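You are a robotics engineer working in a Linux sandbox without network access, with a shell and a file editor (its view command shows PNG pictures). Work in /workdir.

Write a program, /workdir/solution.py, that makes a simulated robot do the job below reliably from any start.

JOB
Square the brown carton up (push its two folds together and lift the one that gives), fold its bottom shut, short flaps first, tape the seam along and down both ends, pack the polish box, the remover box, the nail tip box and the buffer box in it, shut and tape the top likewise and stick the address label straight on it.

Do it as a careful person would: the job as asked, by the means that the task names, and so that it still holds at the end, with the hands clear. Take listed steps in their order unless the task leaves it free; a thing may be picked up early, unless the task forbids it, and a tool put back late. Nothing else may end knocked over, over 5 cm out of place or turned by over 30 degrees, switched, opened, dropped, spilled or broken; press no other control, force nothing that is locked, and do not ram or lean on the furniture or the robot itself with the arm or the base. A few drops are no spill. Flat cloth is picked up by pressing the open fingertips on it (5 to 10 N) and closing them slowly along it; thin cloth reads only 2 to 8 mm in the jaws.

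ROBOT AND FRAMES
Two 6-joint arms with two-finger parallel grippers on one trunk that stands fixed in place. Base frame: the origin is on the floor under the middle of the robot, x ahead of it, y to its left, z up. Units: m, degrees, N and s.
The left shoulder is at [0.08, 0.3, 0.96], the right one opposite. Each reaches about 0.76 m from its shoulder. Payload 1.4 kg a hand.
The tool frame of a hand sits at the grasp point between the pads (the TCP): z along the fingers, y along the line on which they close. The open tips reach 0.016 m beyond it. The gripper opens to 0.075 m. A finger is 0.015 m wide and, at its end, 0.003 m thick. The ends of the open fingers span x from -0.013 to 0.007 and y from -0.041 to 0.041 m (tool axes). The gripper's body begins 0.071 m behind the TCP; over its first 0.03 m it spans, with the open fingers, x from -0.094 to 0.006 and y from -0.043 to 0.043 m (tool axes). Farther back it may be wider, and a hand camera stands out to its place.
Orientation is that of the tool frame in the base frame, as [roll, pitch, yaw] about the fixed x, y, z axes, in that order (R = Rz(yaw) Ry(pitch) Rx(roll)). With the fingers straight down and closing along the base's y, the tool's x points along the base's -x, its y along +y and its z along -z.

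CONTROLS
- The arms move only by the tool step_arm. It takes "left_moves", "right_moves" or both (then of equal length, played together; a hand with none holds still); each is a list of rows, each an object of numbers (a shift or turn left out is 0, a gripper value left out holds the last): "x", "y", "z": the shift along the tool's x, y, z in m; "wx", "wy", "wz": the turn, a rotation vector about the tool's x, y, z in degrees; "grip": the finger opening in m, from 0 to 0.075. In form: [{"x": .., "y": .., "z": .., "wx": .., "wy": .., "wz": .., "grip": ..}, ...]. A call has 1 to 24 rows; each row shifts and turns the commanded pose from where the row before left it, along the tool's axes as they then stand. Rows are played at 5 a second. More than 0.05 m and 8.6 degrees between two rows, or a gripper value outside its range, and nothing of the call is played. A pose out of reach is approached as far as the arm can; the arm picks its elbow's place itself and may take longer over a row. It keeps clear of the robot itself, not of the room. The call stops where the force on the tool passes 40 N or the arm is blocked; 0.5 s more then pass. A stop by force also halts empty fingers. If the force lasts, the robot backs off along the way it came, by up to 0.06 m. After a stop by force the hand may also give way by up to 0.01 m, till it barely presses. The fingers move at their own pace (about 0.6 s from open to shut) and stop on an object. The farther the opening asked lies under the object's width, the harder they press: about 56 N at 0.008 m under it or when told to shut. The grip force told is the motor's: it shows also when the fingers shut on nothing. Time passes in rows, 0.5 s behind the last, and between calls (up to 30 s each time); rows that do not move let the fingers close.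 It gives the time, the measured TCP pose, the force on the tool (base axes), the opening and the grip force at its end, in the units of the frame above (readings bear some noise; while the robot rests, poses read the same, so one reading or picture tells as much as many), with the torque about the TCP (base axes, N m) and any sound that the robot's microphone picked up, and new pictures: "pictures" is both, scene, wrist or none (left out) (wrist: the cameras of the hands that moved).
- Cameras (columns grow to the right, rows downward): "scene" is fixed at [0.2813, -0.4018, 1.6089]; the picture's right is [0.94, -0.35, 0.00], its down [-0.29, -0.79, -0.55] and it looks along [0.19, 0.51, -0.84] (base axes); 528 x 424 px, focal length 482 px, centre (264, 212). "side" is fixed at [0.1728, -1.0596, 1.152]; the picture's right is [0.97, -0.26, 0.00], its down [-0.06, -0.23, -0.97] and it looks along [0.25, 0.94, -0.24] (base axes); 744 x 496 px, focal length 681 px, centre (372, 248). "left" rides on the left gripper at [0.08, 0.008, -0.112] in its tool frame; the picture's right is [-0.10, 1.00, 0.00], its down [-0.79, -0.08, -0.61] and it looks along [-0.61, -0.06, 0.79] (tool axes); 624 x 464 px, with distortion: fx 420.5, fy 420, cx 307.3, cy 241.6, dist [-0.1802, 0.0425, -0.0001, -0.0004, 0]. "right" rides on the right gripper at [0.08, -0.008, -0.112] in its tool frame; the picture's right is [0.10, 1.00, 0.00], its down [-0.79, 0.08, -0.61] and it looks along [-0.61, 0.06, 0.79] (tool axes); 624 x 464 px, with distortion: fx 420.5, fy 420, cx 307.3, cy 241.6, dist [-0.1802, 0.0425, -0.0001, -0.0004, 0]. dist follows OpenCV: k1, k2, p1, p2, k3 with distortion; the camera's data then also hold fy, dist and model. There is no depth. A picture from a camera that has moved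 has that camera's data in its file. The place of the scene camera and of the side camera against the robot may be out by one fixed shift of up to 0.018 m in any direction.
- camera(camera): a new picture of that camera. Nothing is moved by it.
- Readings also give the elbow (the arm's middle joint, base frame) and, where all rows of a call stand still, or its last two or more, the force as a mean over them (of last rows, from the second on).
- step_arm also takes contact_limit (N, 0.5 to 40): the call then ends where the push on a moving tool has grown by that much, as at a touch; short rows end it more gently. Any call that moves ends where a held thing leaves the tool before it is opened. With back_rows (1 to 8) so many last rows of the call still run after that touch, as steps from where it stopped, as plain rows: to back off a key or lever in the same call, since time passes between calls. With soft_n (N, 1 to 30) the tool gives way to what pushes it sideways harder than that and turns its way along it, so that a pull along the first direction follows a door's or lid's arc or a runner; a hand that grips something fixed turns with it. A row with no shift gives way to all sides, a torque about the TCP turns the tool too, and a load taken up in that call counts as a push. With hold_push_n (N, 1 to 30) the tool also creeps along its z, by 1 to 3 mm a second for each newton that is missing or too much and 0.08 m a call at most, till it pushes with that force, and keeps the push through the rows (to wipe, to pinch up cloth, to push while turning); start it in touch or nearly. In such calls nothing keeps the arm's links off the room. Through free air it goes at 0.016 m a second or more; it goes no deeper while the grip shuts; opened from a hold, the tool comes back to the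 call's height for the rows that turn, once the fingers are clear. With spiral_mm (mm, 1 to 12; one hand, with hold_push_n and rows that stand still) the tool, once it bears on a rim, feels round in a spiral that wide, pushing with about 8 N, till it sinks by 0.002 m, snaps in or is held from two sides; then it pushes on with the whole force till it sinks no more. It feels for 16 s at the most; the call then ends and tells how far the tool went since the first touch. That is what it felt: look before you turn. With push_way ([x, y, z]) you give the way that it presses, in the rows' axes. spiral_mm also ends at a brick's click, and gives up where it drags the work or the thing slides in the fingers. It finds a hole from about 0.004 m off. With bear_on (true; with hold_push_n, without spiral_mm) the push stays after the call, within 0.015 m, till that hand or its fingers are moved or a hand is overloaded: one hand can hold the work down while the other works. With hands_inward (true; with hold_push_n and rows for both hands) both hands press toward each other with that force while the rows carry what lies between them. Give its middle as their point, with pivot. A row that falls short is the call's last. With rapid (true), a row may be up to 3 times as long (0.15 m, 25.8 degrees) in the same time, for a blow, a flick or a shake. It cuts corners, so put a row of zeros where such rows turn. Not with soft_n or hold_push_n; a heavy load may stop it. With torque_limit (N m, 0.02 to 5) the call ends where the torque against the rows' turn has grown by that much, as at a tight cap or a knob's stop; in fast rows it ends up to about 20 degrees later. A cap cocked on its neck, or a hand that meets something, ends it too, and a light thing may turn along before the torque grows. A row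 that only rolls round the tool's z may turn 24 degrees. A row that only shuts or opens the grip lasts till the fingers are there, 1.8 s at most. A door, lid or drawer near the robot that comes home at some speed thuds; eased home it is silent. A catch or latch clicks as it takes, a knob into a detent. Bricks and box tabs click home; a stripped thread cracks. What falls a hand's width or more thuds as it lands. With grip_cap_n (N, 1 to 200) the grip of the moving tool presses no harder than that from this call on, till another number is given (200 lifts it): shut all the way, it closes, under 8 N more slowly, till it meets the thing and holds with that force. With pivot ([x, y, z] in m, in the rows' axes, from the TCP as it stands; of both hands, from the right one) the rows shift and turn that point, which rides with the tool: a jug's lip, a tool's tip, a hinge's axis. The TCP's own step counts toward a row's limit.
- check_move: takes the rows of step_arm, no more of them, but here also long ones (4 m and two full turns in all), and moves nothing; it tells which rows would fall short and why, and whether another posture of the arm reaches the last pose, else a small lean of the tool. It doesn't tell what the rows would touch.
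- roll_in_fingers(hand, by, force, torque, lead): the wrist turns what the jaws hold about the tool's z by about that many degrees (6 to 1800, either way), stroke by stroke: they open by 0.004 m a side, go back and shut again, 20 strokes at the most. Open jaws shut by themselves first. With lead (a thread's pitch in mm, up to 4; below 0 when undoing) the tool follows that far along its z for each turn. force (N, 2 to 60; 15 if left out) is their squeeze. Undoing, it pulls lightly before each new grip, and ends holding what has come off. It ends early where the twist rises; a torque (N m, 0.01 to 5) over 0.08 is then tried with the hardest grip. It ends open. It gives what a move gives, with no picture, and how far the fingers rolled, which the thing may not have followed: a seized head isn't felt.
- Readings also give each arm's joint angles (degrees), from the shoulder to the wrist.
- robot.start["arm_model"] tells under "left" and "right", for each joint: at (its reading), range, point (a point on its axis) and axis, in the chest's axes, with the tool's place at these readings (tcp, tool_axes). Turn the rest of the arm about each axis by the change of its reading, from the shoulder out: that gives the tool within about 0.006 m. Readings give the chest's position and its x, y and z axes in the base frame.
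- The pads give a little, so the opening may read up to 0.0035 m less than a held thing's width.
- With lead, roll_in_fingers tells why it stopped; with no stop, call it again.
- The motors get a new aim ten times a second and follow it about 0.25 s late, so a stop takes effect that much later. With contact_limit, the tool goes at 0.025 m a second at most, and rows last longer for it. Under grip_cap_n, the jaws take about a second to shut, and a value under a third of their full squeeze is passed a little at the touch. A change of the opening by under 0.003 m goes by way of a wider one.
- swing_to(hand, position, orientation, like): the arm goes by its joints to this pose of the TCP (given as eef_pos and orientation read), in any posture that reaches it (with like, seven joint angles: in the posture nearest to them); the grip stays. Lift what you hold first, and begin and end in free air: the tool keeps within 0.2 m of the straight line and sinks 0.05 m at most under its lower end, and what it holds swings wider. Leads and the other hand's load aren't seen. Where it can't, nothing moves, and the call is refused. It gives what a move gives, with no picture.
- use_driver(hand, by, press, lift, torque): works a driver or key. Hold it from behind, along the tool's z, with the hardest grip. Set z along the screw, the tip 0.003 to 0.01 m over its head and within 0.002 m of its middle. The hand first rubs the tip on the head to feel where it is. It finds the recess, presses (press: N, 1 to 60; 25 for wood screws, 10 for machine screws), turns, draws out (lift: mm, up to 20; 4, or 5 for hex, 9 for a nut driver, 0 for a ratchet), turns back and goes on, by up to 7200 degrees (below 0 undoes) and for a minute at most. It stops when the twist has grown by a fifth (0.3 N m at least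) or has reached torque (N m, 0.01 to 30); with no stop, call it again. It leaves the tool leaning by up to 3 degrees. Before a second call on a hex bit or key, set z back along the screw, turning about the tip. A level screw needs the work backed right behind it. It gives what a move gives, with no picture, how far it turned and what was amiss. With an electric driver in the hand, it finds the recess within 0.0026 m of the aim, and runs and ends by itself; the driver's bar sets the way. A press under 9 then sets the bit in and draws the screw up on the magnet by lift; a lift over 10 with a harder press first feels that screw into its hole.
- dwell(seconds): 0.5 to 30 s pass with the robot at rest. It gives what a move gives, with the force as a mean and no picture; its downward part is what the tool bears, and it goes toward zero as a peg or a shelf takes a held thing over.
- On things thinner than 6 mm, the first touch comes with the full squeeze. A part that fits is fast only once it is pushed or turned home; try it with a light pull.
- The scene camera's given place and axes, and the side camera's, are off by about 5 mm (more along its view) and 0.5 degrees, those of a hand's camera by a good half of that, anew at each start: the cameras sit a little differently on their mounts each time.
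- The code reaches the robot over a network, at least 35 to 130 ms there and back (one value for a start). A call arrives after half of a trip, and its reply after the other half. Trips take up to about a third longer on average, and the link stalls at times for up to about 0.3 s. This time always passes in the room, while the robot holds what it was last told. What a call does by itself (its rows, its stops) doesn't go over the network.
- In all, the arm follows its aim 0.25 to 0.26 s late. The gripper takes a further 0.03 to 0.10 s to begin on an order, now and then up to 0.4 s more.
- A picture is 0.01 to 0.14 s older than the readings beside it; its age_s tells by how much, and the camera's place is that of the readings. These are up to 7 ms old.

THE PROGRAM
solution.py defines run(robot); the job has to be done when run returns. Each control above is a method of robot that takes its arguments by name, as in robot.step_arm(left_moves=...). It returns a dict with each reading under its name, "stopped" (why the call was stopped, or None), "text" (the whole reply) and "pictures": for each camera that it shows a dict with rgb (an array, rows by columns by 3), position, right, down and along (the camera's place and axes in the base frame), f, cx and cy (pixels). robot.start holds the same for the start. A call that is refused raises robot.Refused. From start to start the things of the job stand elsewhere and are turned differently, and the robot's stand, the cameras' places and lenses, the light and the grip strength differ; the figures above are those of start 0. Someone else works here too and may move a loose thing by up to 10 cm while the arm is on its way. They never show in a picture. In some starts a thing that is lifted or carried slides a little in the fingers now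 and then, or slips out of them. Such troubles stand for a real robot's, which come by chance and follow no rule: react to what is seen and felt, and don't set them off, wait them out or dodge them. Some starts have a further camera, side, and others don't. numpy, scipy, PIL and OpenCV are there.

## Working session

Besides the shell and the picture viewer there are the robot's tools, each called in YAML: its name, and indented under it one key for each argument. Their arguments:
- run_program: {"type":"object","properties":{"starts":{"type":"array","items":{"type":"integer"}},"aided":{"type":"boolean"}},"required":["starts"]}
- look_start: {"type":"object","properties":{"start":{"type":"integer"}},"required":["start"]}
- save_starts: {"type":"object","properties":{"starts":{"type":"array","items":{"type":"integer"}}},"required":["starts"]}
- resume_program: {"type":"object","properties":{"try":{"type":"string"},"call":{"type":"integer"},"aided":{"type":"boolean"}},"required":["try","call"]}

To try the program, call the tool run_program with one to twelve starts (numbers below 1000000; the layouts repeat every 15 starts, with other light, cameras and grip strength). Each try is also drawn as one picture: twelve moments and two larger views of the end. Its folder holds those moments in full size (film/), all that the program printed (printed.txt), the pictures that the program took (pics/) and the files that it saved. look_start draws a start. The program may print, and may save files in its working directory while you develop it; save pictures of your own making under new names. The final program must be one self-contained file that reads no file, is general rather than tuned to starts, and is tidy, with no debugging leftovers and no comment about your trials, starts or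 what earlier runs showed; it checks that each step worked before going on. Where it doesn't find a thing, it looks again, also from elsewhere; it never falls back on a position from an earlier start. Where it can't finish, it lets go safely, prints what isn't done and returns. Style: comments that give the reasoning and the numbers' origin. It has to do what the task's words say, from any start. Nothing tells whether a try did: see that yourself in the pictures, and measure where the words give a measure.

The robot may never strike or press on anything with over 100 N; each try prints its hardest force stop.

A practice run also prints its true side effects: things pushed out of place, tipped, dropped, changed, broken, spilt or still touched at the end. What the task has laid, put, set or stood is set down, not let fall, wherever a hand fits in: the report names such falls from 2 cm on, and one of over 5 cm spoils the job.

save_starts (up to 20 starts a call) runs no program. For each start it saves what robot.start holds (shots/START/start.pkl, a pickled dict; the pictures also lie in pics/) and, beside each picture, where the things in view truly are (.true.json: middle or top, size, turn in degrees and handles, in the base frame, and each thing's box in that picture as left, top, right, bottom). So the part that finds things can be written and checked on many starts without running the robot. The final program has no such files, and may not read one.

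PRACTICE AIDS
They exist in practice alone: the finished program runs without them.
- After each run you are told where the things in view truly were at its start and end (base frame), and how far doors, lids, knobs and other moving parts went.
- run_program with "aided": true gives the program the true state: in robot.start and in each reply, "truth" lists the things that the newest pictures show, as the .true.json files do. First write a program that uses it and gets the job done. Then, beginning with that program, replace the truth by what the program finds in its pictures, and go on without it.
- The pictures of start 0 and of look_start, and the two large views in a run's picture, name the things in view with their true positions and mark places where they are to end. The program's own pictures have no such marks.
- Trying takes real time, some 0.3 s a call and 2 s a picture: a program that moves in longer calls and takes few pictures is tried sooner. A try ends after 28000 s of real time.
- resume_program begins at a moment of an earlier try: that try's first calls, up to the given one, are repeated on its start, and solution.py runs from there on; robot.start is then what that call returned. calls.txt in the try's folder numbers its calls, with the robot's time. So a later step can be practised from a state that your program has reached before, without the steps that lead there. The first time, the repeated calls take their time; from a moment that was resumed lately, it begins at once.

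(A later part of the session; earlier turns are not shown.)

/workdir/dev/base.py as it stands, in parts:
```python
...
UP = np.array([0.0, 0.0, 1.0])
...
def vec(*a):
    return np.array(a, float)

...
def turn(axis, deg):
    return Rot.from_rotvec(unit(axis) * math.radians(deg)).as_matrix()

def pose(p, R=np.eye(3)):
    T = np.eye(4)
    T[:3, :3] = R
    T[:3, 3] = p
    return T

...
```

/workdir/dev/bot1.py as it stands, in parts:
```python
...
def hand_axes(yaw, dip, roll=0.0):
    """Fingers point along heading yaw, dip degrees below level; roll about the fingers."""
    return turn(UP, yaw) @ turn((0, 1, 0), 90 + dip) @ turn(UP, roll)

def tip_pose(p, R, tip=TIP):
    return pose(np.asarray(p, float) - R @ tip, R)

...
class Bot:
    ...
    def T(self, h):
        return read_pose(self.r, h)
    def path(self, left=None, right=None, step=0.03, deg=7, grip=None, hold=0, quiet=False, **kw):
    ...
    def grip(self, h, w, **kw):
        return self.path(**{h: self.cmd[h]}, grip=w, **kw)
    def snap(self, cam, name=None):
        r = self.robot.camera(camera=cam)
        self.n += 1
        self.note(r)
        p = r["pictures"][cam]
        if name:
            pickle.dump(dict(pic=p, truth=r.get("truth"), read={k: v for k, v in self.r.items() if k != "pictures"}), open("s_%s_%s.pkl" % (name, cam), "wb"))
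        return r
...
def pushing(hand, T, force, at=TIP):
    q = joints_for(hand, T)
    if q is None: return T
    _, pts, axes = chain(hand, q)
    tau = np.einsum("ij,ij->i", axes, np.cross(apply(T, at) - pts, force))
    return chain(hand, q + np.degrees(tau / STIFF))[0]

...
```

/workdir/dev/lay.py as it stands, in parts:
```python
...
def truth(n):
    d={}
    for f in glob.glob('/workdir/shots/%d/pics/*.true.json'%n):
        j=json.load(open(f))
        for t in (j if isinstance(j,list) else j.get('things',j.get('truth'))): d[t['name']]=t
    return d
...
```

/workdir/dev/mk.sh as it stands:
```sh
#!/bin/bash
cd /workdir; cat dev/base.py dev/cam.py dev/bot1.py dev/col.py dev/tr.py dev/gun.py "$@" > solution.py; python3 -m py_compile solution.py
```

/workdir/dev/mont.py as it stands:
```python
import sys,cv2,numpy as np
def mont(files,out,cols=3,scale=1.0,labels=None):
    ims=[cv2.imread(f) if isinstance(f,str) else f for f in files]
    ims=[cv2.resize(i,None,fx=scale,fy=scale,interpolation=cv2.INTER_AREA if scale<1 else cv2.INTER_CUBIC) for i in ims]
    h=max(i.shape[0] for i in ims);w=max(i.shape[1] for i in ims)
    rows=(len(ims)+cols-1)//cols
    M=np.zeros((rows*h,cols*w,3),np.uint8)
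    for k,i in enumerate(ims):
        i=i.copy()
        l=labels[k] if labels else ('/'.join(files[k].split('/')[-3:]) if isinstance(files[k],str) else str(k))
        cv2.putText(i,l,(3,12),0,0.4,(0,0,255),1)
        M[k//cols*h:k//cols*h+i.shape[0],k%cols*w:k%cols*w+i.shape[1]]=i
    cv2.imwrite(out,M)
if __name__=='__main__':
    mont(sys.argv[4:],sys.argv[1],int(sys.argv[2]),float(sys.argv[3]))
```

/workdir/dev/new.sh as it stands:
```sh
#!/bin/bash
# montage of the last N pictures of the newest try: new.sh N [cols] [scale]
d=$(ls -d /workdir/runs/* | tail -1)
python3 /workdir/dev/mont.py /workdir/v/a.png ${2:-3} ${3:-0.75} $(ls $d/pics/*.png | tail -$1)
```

resume_program:
  try: "039_start0"
  call: 138
  aided: true

```text
start 0: the program ran to its end; ended at 315 s after 43 calls; force stops 0; side effects: order gun is still touched; picture: runs/040_start0/film.png
truly, at the start (base frame, m): brown carton middle [0.474, 0.01, 0.742], turned -90.0 degrees; polish box middle [0.404, 0.431, 0.763], turned -95.0 degrees; brown carton inside top [0.432, 0.01, 0.818], turned -90.0 degrees; remover box middle [0.486, 0.424, 0.765], turned -95.0 degrees; nail tip box middle [0.394, 0.309, 0.757], turned -95.0 degrees; buffer box middle [0.476, 0.302, 0.759], turned -95.0 degrees; address label middle [0.59, 0.341, 0.821], turned -95.0 degrees; brown carton front bottom flap middle [0.388, 0.01, 0.742], turned to 0.0 degrees (shut 90.0, open 0.0); brown carton left bottom flap middle [0.392, 0.04, 0.748], turned to 0.0 degrees (shut 90.0, open 0.0); brown carton back bottom flap middle [0.388, -0.14, 0.751], turned to 0.0 degrees (shut 90.0, open 0.0); brown carton right bottom flap middle [0.392, -0.17, 0.744], turned to -0.0 degrees (shut 90.0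, open 0.0); brown carton left wall middle [0.474, 0.04, 0.748], turned to 2.0 degrees (shut 90.0, open 0.0); brown carton back wall middle [0.475, -0.14, 0.751], turned to 178.0 degrees (shut 90.0, open 0.0); brown carton right wall middle [0.475, -0.17, 0.744], turned to 2.0 degrees (shut 90.0, open 0.0); green work board middle [0.524, 0.366, 0.743], turned -95.0 degrees; brown carton left top flap middle [0.557, 0.04, 0.748], turned to 0.0 degrees (shut 90.0, open 0.0)
truly, at the end (base frame, m): brown carton middle [0.331, -0.051, 0.864], turned -97.0 degrees; polish box middle [0.404, 0.431, 0.763], turned -95.0 degrees; brown carton inside top [0.407, -0.061, 0.906], turned -97.0 degrees; nail tip box middle [0.394, 0.309, 0.757], turned -95.0 degrees; buffer box middle [0.476, 0.302, 0.759], turned -95.0 degrees; address label middle [0.59, 0.341, 0.821], turned -95.0 degrees; brown carton left bottom flap middle [0.413, 0.004, 0.907], turned to 92.5 degrees (shut 90.0, open 0.0); brown carton left wall middle [0.42, 0.042, 0.864], turned to 87.5 degrees (shut 90.0, open 0.0); red tape gun middle [0.348, -0.327, 0.982], turned 85.0 degrees; brown carton front bottom flap middle [0.369, -0.056, 0.912], turned to 90.4 degrees (shut 90.0, open 0.0); brown carton back bottom flap middle [0.444, -0.072, 0.912], turned to 89.9 degrees (shut 90.0, open 0.0); brown carton left top flap middle [0.42, 0.042, 0.782], turned to 0.0 degrees (shut 90.0, open 0.0); brown carton back wall middle [0.482, -0.077, 0.864], turned to 92.5 degrees (shut 90.0, open 0.0); brown carton right bottom flap middle [0.399, -0.132, 0.907], turned to 91.5 degrees (shut 90.0, open 0.0); brown carton front top flap middle [0.331, -0.051, 0.778], turned to 0.2 degrees (shut 90.0, open 0.0);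 brown carton back top flap middle [0.481, -0.076, 0.778], turned to 1.8 degrees (shut 90.0, open 0.0)
truly, parts that move: brown carton front bottom flap turns from 90 (shut) to 0 (open) degrees: 0 at the start, 0 to 90.4 on the way, 90.4 at the end; brown carton left bottom flap turns from 90 (shut) to 0 (open) degrees: 0 at the start, 0 to 92.5 on the way, 92.5 at the end; brown carton back bottom flap turns from 90 (shut) to 0 (open) degrees: 0 at the start, 0 to 90.4 on the way, 89.9 at the end; brown carton right bottom flap turns from 90 (shut) to 0 (open) degrees: -0 at the start, -0 to 91.6 on the way, 91.5 at the end; brown carton left wall turns from 90 (shut) to 0 (open) degrees: 2 at the start, 2 to 87.5 on the way, 87.5 at the end; brown carton back wall turns from 90 (shut) to 0 (open) degrees: 178 at the start, 92.5 to 178 on the way, 92.5 at the end; brown carton right wall turns from 90 (shut) to 0 (open) degrees: 2 at the start, 2 to 87.5 on the way, 87.5 at the end; brown carton left top flap turns from 90 (shut) to 0 (open) degrees: 0 at the start, 0 to 0 on the way, 0 at the end
bw=92 lw=88 rw=88 | carton [0.328, -0.051, 0.864] -97.0 90 
-0.150 0.060 truex -0.001 roller [ 0.007 -0.137  0.077] phi 29 F None w 0.0220 foot 0.967 [] 
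0.000 0.050 truex -0.006 roller [-0.001  0.008  0.064] phi 24 F [0.28, 0.28, -4.34] w 0.0220 foot 0.957 [] 
  !! reach right [  3.  -3. -99. -99. -99. -99. -99. -99. -99. -99. -99. -99. -99.] None
0.160 0.040 truex -0.005 roller [0.    0.022 0.062] phi 22 F None w 0.0220 foot 0.957 [] 
  !! reach right [-99 -99 -99 -99 -99 -99 -99 -99 -99 -99 -99] None
0.150 -0.060 truex -0.002 roller [ 0.006  0.126 -0.017] phi 22 F [-0.54, -0.74, -4.68] w 0.0220 foot 0.876 [] 
apart 0.02820830215356513
  !! reach right [-99 -99 -99 -99 -99 -99 -99 -99] None
0.120 -0.055 truex 0.000 roller [ 0.007  0.129 -0.038] phi 24 F [1.89, 2.71, -2.28] w 0.0220 foot 0.854 [] 
  !! reach right [-99 -99 -99 -99 -99] None
0.120 -0.035 truex -0.006 roller [ 0.004  0.127 -0.029] phi 24 F [1.2, 1.94, -3.79] w 0.0220 foot 0.863 [] 
  !! reach right [-99 -99 -99 -99 -99] None
0.120 -0.020 truex -0.007 roller [ 0.001  0.124 -0.018] phi 24 F [0.26, 0.14, -4.99] w 0.0220 foot 0.874 [] 
  !! reach right [-99 -99 -99 -99 -99] None
0.120 -0.005 truex -0.010 roller [-0.002  0.123 -0.003] phi 25 F [-1.22, 0.19, -5.89] w 0.0220 foot 0.89 [] 
    wall bbf=90 fbf=90 lbf=92 rbf=92 btf=0 ftf=2 rtf=-0 bw=92 lw=88 rw=88 | carton [0.328, -0.051, 0.864] -97.0 90 
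  !! reach right [-99 -99 -99 -99 -99 -99 -99] None
0.140 0.000 truex -0.010 roller [-0.004  0.126  0.002] phi 23 F [-1.28, -1.81, -6.38] w 0.0220 foot 0.895 [] 
  !! reach right [-99 -99 -99 -99 -99 -99 -99] None
0.130 0.040 truex -0.009 roller [-0.004  0.105  0.025] phi 36 F [1.59, 0.39, -2.7] w 0.0220 foot 0.914 [] 
  !! reach right [-99. -99. -99.  -2.  13.  13.  13.] None
0.085 0.013 truex 0.012 roller [0.021 0.103 0.013] phi 47 F [2.54, 4.26, 0.81] w 0.0220 foot 0.905 [] 
0.060 0.013 truex 0.007 roller [0.017 0.073 0.015] phi 47 F [1.23, 0.91, 4.11] w 0.0220 foot 0.907 [] 
0.035 0.013 truex 0.000 roller [0.009 0.046 0.016] phi 47 F [1.19, 0.97, 4.23] w 0.0220 foot 0.907 [] 
0.000 0.013 truex -0.029 roller [-0.02   0.012  0.016] phi 49 F [0.43, 1.26, 5.13] w 0.0220 foot 0.907 [] 
-0.025 0.013 truex -0.039 roller [-0.031 -0.012  0.016] phi 49 F [1.27, 1.14, 5.72] w 0.0220 foot 0.907 [] 
-0.180 0.040 truex -0.033 roller [-0.007 -0.17  -0.028] phi 61 F None w 0.0220 foot 0.846 [] 
     bbf=90 fbf=90 lbf=92 rbf=92 btf=2 ftf=0 ltf=0 rtf=-0 bw=92 lw=88 rw=88 | carton [0.331, -0.051, 0.864] -97.0 90
```

```bash
cd /workdir; dev/new.sh 4 2 1.0
```

```text
(no output)
```

View /workdir/v/a.png

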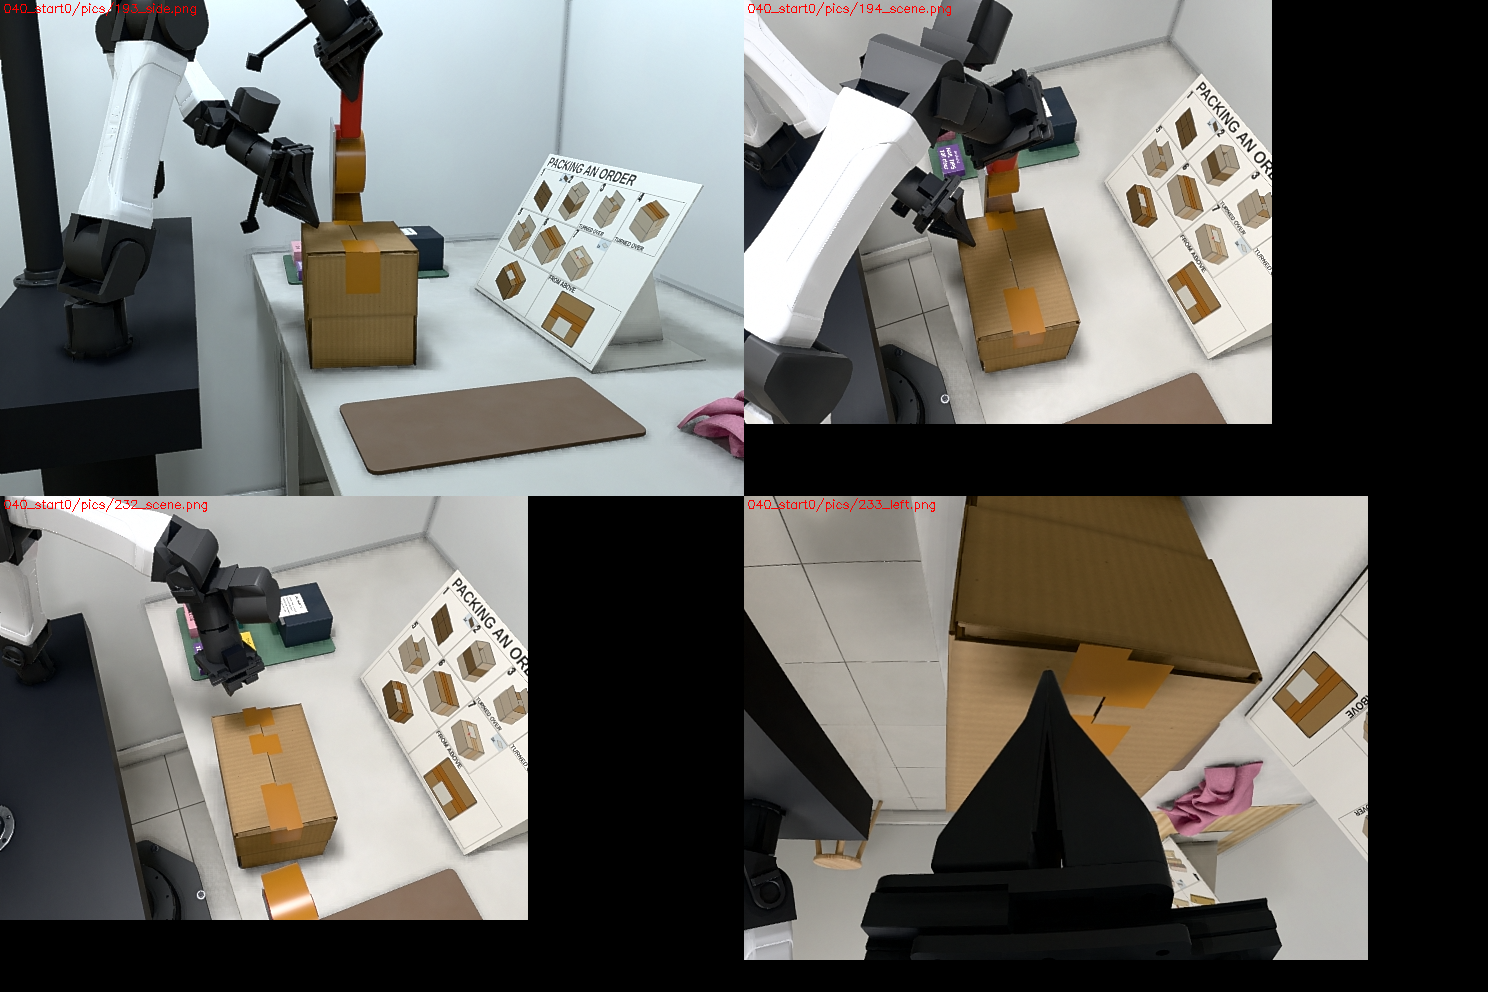

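```bash
cd /workdir
tail -1 runs/040_start0/calls.txt; cat > dev/e14.py <<'E'

def run(robot):
    b = Bot(robot)
    b.cmd["right"] = b.T("right")
    b.r = robot.swing_to(hand="right", position=[0.475, -0.372, 1.05], orientation=list(Rot.from_matrix(hand_axes(0, 25)).as_euler("xyz", degrees=True))); b.cmd["right"] = pose((0.475, -0.372, 1.05), hand_axes(0, 25))
    P = vec(0.385, -0.372, 0.772); N = vec(0.39 + 0.24, -0.372, 0.748)
    def show(t):
        g = b.truth["red tape gun"]; print(t, b.r.get("right_mean force"), b.T("right")[:3, 3], {k: v for k, v in g.items() if k in ("centre", "tilt", "yaw", "handles", "foot_top_z")})
    def arc(a, d): return pushing("right", pose((N + turn(Y, a) @ (P - N)) * vec(0, 1, 1) + X * (0.385 + a * 0.001), hand_axes(0, d)), UP * 3, vec(0, 0, 0))
    b.path(right=arc(55, 25), step=0.012, hold=2, quiet=True); show("touch")
    b.grip("right", 0.0, grip_cap_n=12, hold=5, quiet=True); show("loose")
    b.path(right=[arc(a, 65 - a * 40 / 55) for a in (45, 30, 15, 0)], step=0.012, hold=2, quiet=True); show("laid")
    b.grip("right", 0.06, grip_cap_n=200, quiet=True)
    b.path(right=pose(P + UP * 0.12, hand_axes(0, 65)), quiet=True); show("free")
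    b.path(left=[tip_pose((0.4, 0.2, 0.95), hand_axes(-30, 70)), tip_pose((0.53, 0.34, 0.9), hand_axes(0, 70))]); b.snap("left", "lab1")
    b.path(left=[tip_pose((0.55, 0.27, 0.88), hand_axes(60, 45))]); b.snap("left", "lab2")
    print(b.truth["address label"], b.truth.get("label feeder"))
E
dev/mk.sh dev/e14.py
```

```text
181 315.2 s camera
```

resume_program:
  try: "040_start0"
  call: 181
  aided: true

```text
start 0: the program ran to its end; ended at 333 s after 10 calls; force stops 1, the hardest at 40 N; side effects: none; picture: runs/041_start0/film.png
truly, at the start (base frame, m): brown carton middle [0.474, 0.01, 0.742], turned -90.0 degrees; polish box middle [0.404, 0.431, 0.763], turned -95.0 degrees; brown carton inside top [0.432, 0.01, 0.818], turned -90.0 degrees; remover box middle [0.486, 0.424, 0.765], turned -95.0 degrees; nail tip box middle [0.394, 0.309, 0.757], turned -95.0 degrees; buffer box middle [0.476, 0.302, 0.759], turned -95.0 degrees; address label middle [0.59, 0.341, 0.821], turned -95.0 degrees; brown carton front bottom flap middle [0.388, 0.01, 0.742], turned to 0.0 degrees (shut 90.0, open 0.0); brown carton left bottom flap middle [0.392, 0.04, 0.748], turned to 0.0 degrees (shut 90.0, open 0.0); brown carton back bottom flap middle [0.388, -0.14, 0.751], turned to 0.0 degrees (shut 90.0, open 0.0); brown carton right bottom flap middle [0.392, -0.17, 0.744], turned to -0.0 degrees (shut 90.0, open 0.0); brown carton left wall middle [0.474, 0.04, 0.748], turned to 2.0 degrees (shut 90.0, open 0.0); brown carton back wall middle [0.475, -0.14, 0.751], turned to 178.0 degrees (shut 90.0, open 0.0); brown carton right wall middle [0.475, -0.17, 0.744], turned to 2.0 degrees (shut 90.0, open 0.0); green work board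 middle [0.524, 0.366, 0.743], turned -95.0 degrees; brown carton left top flap middle [0.557, 0.04, 0.748], turned to 0.0 degrees (shut 90.0, open 0.0)
truly, at the end (base frame, m): brown carton middle [0.331, -0.051, 0.864], turned -97.0 degrees; polish box middle [0.404, 0.431, 0.763], turned -95.0 degrees; brown carton inside top [0.407, -0.061, 0.906], turned -97.0 degrees; remover box middle [0.486, 0.424, 0.765], turned -95.0 degrees; nail tip box middle [0.394, 0.309, 0.757], turned -95.0 degrees; buffer box middle [0.476, 0.302, 0.759], turned -95.0 degrees; address label middle [0.59, 0.341, 0.821], turned -95.0 degrees; label feeder middle [0.628, 0.338, 0.783], turned -95.0 degrees; red tape gun middle [0.501, -0.415, 0.795], turned -4.0 degrees; green work board middle [0.524, 0.366, 0.743], turned -95.0 degrees; brown work board middle [0.5, -0.36, 0.743], turned -90.0 degrees; brown carton right wall middle [0.393, -0.17, 0.864], turned to 87.5 degrees (shut 90.0, open 0.0); brown carton right top flap middle [0.393, -0.17, 0.782], turned to -0.0 degrees (shut 90.0, open 0.0); brown carton right bottom flap middle [0.399, -0.132, 0.907], turned to 91.5 degrees (shut 90.0, open 0.0); brown carton left bottom flap middle [0.413, 0.004, 0.907], turned to 92.5 degrees (shut 90.0, open 0.0); brown carton back bottom flap middle [0.444, -0.072, 0.912], turned to 89.9 degrees (shut 90.0, open 0.0)
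truly, parts that move: brown carton front bottom flap turns from 90 (shut) to 0 (open) degrees: 0 at the start, 0 to 90.4 on the way, 90.4 at the end; brown carton left bottom flap turns from 90 (shut) to 0 (open) degrees: 0 at the start, 0 to 92.5 on the way, 92.5 at the end; brown carton back bottom flap turns from 90 (shut) to 0 (open) degrees: 0 at the start, 0 to 90.3 on the way, 89.9 at the end; brown carton right bottom flap turns from 90 (shut) to 0 (open) degrees: -0 at the start, -0 to 91.6 on the way, 91.5 at the end; brown carton left wall turns from 90 (shut) to 0 (open) degrees: 2 at the start, 2 to 87.5 on the way, 87.5 at the end; brown carton back wall turns from 90 (shut) to 0 (open) degrees: 178 at the start, 92.5 to 178 on the way, 92.5 at the end; brown carton right wall turns from 90 (shut) to 0 (open) degrees: 2 at the start, 2 to 87.5 on the way, 87.5 at the end; brown carton left top flap turns from 90 (shut) to 0 (open) degrees: 0 at the start, 0 to 0 on the way, 0 at the end
touch [-3.19, 1.01, 3.04] [ 0.4416 -0.3732  0.9667] {'centre': [0.494, -0.359, 0.885], 'yaw': -4.0, 'tilt': 59, 'foot_top_z': [0.736, 1.034], 'handles': [[0.446, -0.372, 0.966]]}
loose [-0.49, 0.57, 0.37] [ 0.4414 -0.373   0.9669] {'centre': [0.494, -0.358, 0.885], 'yaw': -4.0, 'tilt': 59, 'foot_top_z': [0.736, 1.034], 'handles': [[0.446, -0.372, 0.966]]}
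#3 R t=324 tip [ 0.5   -0.376  0.934] err [ 96.  -3. 166.] 39.7d F [-0.2, 1.8, 3.3] w 0.0217 stopped in row 14 (right hand): the force on the tool passed its limit 
laid None [ 0.4852 -0.3762  0.9405] {'centre': [0.528, -0.362, 0.882], 'yaw': -10.0, 'tilt': 62, 'foot_top_z': [0.726, 1.038], 'handles': [[0.484, -0.371, 0.966]]}
free None [ 0.3723 -0.3695  0.8866] {'centre': [0.501, -0.415, 0.795], 'yaw': -4.0, 'tilt': 90, 'foot_top_z': [0.682, 0.909], 'handles': [[0.407, -0.408, 0.778]]}
#6 L t=330 tip [0.532 0.338 0.899] err [ 2. -2. -1.] 0.3d F [-3.3, -0.1, -0.8] w 0.0000  
#8 L t=333 tip [0.55  0.27  0.882] err [0. 0. 2.] 0.4d F [-1.6, 0.7, 0.7] w 0.0000  
{'name': 'address label', 'centre': [0.59, 0.341, 0.821], 'size': [0.06, 0.09, 0.0], 'yaw': -95.0, 'tilt': 0, 'foot_top_z': [0.82, 0.822], 't': 333.1} {'name': 'label feeder', 'centre': [0.628, 0.338, 0.783], 'size': [0.12, 0.118, 0.075], 'yaw': -95.0, 'tilt': 0, 'foot_top_z': [0.746, 0.821], 't': 333.1}
```

```bash
cd /workdir; dev/new.sh 2 2 1.3
```

```text
(no output)
```

View /workdir/v/a.png

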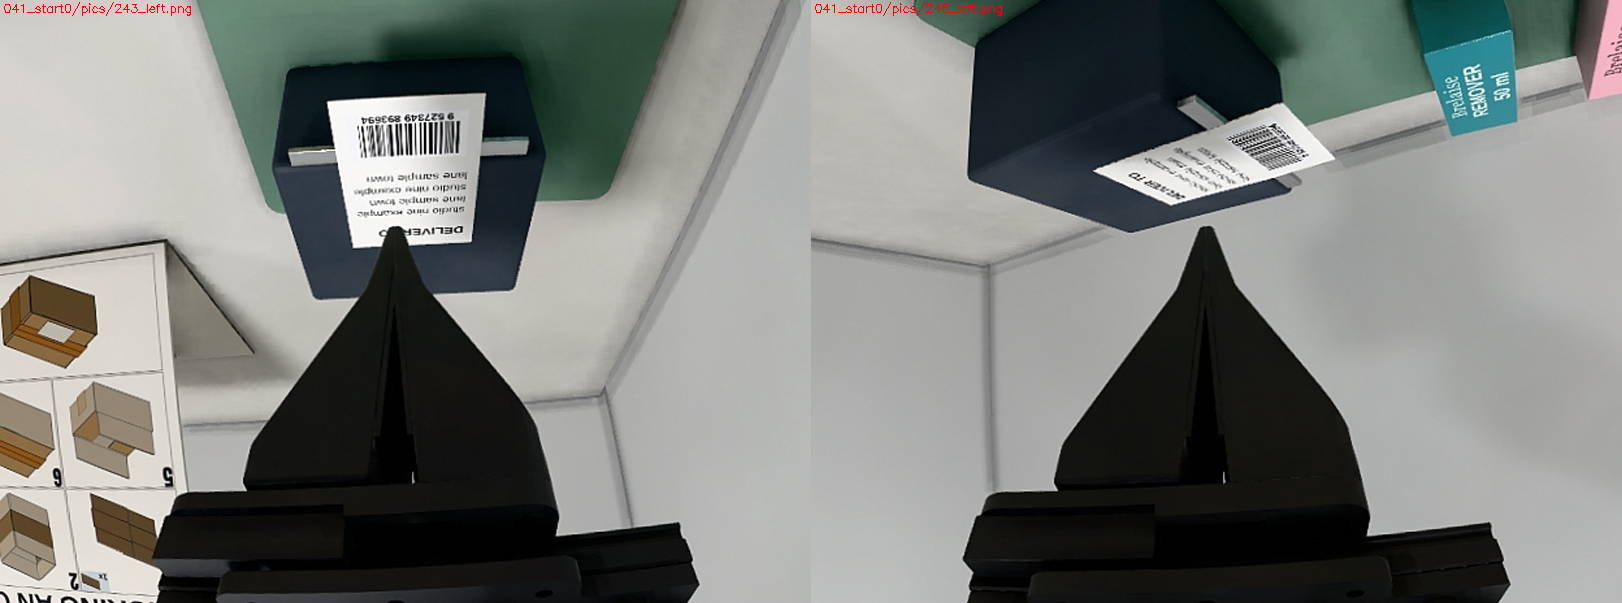

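```bash
cd /workdir
cat > dev/e15.py <<'E'

def run(robot):
    b = Bot(robot)
    F = pose((0.59, 0.341, 0.821), turn(UP, -5))
    C = pose((0.4066, -0.064, 0.9135), turn(UP, -7.3))
    def show(t):
        g = b.truth["address label"]; print(t, b.r.get("left_mean force"), b.r["left_gripper_width"], {k: v for k, v in g.items() if k in ("centre", "tilt", "yaw", "foot_top_z", "t")}, b.r["time"], b.r.get("sound"))
    def P(F, x, z=0, dip=8): return F @ tip_pose((x, 0, z), hand_axes(0, dip, -90))
    def go(t, W, **k): b.path(left=W, quiet=True, hold=2, **k); show(t)
    go("ready", [P(F, -0.07, 0.08), P(F, -0.07)], grip=0.03)
    b.snap("left")
    go("in", P(F, -0.029), step=0.01)
    go("shut", P(F, -0.029), grip=0.0)
    b.snap("left")
    go("pull", P(F, -0.06, 0.005), step=0.005)
    go("pull", P(F, -0.11, 0.015), step=0.008)
    go("up", P(F, -0.11, 0.15))
    b.snap("left"); b.snap("scene")
    G = C @ pose((-0.043, 0, 0), turn(UP, -90))
    b.path(right=[C @ tip_pose((0, -0.2, 0.08), hand_axes(40, 60)), C @ tip_pose((-0.02, -0.06, 0.08), hand_axes(50, 62))], quiet=True, grip=0.0)
    go("over", P(G, -0.029, 0.04, 16))
    b.snap("right")
    go("down", P(G, -0.029, 0.006, 16), step=0.005)
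    b.snap("right")
E
dev/mk.sh dev/e15.py
```

```text
(no output)
```

resume_program:
  try: "041_start0"
  call: 191
  aided: true

```text
start 0: the program ran to its end; ended at 351 s after 15 calls; force stops 0; side effects: order gun on the floor; picture: runs/042_start0/film.png
truly, at the start (base frame, m): brown carton middle [0.474, 0.01, 0.742], turned -90.0 degrees; polish box middle [0.404, 0.431, 0.763], turned -95.0 degrees; brown carton inside top [0.432, 0.01, 0.818], turned -90.0 degrees; remover box middle [0.486, 0.424, 0.765], turned -95.0 degrees; nail tip box middle [0.394, 0.309, 0.757], turned -95.0 degrees; buffer box middle [0.476, 0.302, 0.759], turned -95.0 degrees; address label middle [0.59, 0.341, 0.821], turned -95.0 degrees; brown carton front bottom flap middle [0.388, 0.01, 0.742], turned to 0.0 degrees (shut 90.0, open 0.0); brown carton left bottom flap middle [0.392, 0.04, 0.748], turned to 0.0 degrees (shut 90.0, open 0.0); brown carton back bottom flap middle [0.388, -0.14, 0.751], turned to 0.0 degrees (shut 90.0, open 0.0); brown carton right bottom flap middle [0.392, -0.17, 0.744], turned to -0.0 degrees (shut 90.0, open 0.0); brown carton left wall middle [0.474, 0.04, 0.748], turned to 2.0 degrees (shut 90.0, open 0.0); brown carton back wall middle [0.475, -0.14, 0.751], turned to 178.0 degrees (shut 90.0, open 0.0); brown carton right wall middle [0.475, -0.17, 0.744], turned to 2.0 degrees (shut 90.0, open 0.0); green work board middle [0.524, 0.366, 0.743], turned -95.0 degrees; brown carton left top flap middle [0.557, 0.04, 0.748], turned to 0.0 degrees (shut 90.0, open 0.0)
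truly, at the end (base frame, m): brown carton middle [0.331, -0.051, 0.864], turned -97.0 degrees; polish box middle [0.404, 0.431, 0.763], turned -95.0 degrees; brown carton inside top [0.407, -0.061, 0.906], turned -97.0 degrees; remover box middle [0.486, 0.424, 0.765], turned -95.0 degrees; nail tip box middle [0.394, 0.309, 0.757], turned -95.0 degrees; buffer box middle [0.476, 0.302, 0.759], turned -95.0 degrees; address label middle [0.59, 0.341, 0.821], turned -95.0 degrees; brown carton front bottom flap middle [0.369, -0.056, 0.912], turned to 90.4 degrees (shut 90.0, open 0.0); brown carton back bottom flap middle [0.444, -0.072, 0.912], turned to 89.9 degrees (shut 90.0, open 0.0); brown carton right bottom flap middle [0.399, -0.132, 0.907], turned to 91.5 degrees (shut 90.0, open 0.0); brown carton back wall middle [0.482, -0.077, 0.864], turned to 92.5 degrees (shut 90.0, open 0.0); brown carton right wall middle [0.393, -0.17, 0.864], turned to 87.5 degrees (shut 90.0, open 0.0); brown carton front top flap middle [0.331, -0.051, 0.778], turned to 0.2 degrees (shut 90.0, open 0.0); brown carton back top flap middle [0.481, -0.076, 0.778], turned to 1.8 degrees (shut 90.0, open 0.0); brown carton right top flap middle [0.393, -0.17, 0.782], turned to -0.0 degrees (shut 90.0, open 0.0); brown work board middle [0.5, -0.36, 0.743], turned -90.0 degrees
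truly, parts that move: brown carton front bottom flap turns from 90 (shut) to 0 (open) degrees: 0 at the start, 0 to 90.4 on the way, 90.4 at the end; brown carton left bottom flap turns from 90 (shut) to 0 (open) degrees: 0 at the start, 0 to 92.5 on the way, 92.5 at the end; brown carton back bottom flap turns from 90 (shut) to 0 (open) degrees: 0 at the start, 0 to 89.9 on the way, 89.9 at the end; brown carton right bottom flap turns from 90 (shut) to 0 (open) degrees: -0 at the start, -0 to 91.5 on the way, 91.5 at the end; brown carton left wall turns from 90 (shut) to 0 (open) degrees: 2 at the start, 2 to 87.5 on the way, 87.5 at the end; brown carton back wall turns from 90 (shut) to 0 (open) degrees: 178 at the start, 92.5 to 178 on the way, 92.5 at the end; brown carton right wall turns from 90 (shut) to 0 (open) degrees: 2 at the start, 2 to 87.5 on the way, 87.5 at the end; brown carton left top flap turns from 90 (shut) to 0 (open) degrees: 0 at the start, 0 to 0 on the way, 0 at the end
  !! reach left [49. 53. 55. 55. 55. 51. 45. 41. 37. 34. 31. 20.  8.  2. -4. -8. -8. -8.] [-20.5602  55.3871 139.8815 -96.4139  64.7062  86.1919]
ready None 0.0298 {'centre': [0.59, 0.341, 0.821], 'yaw': -95.0, 'tilt': 0, 'foot_top_z': [0.82, 0.822], 't': 331.8} 331.8 None
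  !! reach left [-7. -5. -4. -2. -0. -0. -0.] [-19.9086  55.3797 138.202  -94.7735  65.35    86.3023]
in [-0.58, -0.41, 0.84] 0.0298 {'centre': [0.59, 0.341, 0.821], 'yaw': -95.0, 'tilt': 0, 'foot_top_z': [0.82, 0.822], 't': 333.8} 333.8 None
  !! reach left [-0. -0. -0.] [-17.5879  55.8837 131.1679 -88.3966  67.6439  86.6864]
shut [-0.93, -0.14, 1.01] 0.0 {'centre': [0.59, 0.341, 0.821], 'yaw': -95.0, 'tilt': 0, 'foot_top_z': [0.82, 0.822], 't': 335.2} 335.2 None
  !! reach left [-1. -2. -3. -3. -4. -5. -6. -6. -6.] [-19.7697  54.0716 138.349  -93.6221  65.4873  86.3256]
pull [0.42, -0.21, -1.46] 0.0 {'centre': [0.59, 0.341, 0.821], 'yaw': -95.0, 'tilt': 0, 'foot_top_z': [0.82, 0.822], 't': 337.6} 337.6 None
  !! reach left [ -7.  -8.  -9. -10. -12. -13. -14. -14. -14.] [ -24.25     51.7744  149.3252 -101.949    61.0618   85.5433]
pull None 0.0 {'centre': [0.59, 0.341, 0.821], 'yaw': -95.0, 'tilt': 0, 'foot_top_z': [0.82, 0.822], 't': 339.3} 339.3 None
  !! reach left [-8. -1.  8. 17. 22. 22. 22.] [-24.25    43.2274 151.8158 -95.8927  61.0618  85.5433]
up [-0.24, -0.45, -1.14] 0.0 {'centre': [0.59, 0.341, 0.821], 'yaw': -95.0, 'tilt': 0, 'foot_top_z': [0.82, 0.822], 't': 341.4} 341.4 None
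over [-1.79, 0.07, 0.16] 0.0 {'centre': [0.59, 0.341, 0.821], 'yaw': -95.0, 'tilt': 0, 'foot_top_z': [0.82, 0.822], 't': 349.0} 349.0 None
down [-0.72, -0.03, 0.89] 0.0 {'centre': [0.59, 0.341, 0.821], 'yaw': -95.0, 'tilt': 0, 'foot_top_z': [0.82, 0.822], 't': 351.4} 351.4 None
```

```bash
cd /workdir; dev/new.sh 6 3 0.9
```

```text
(no output)
```

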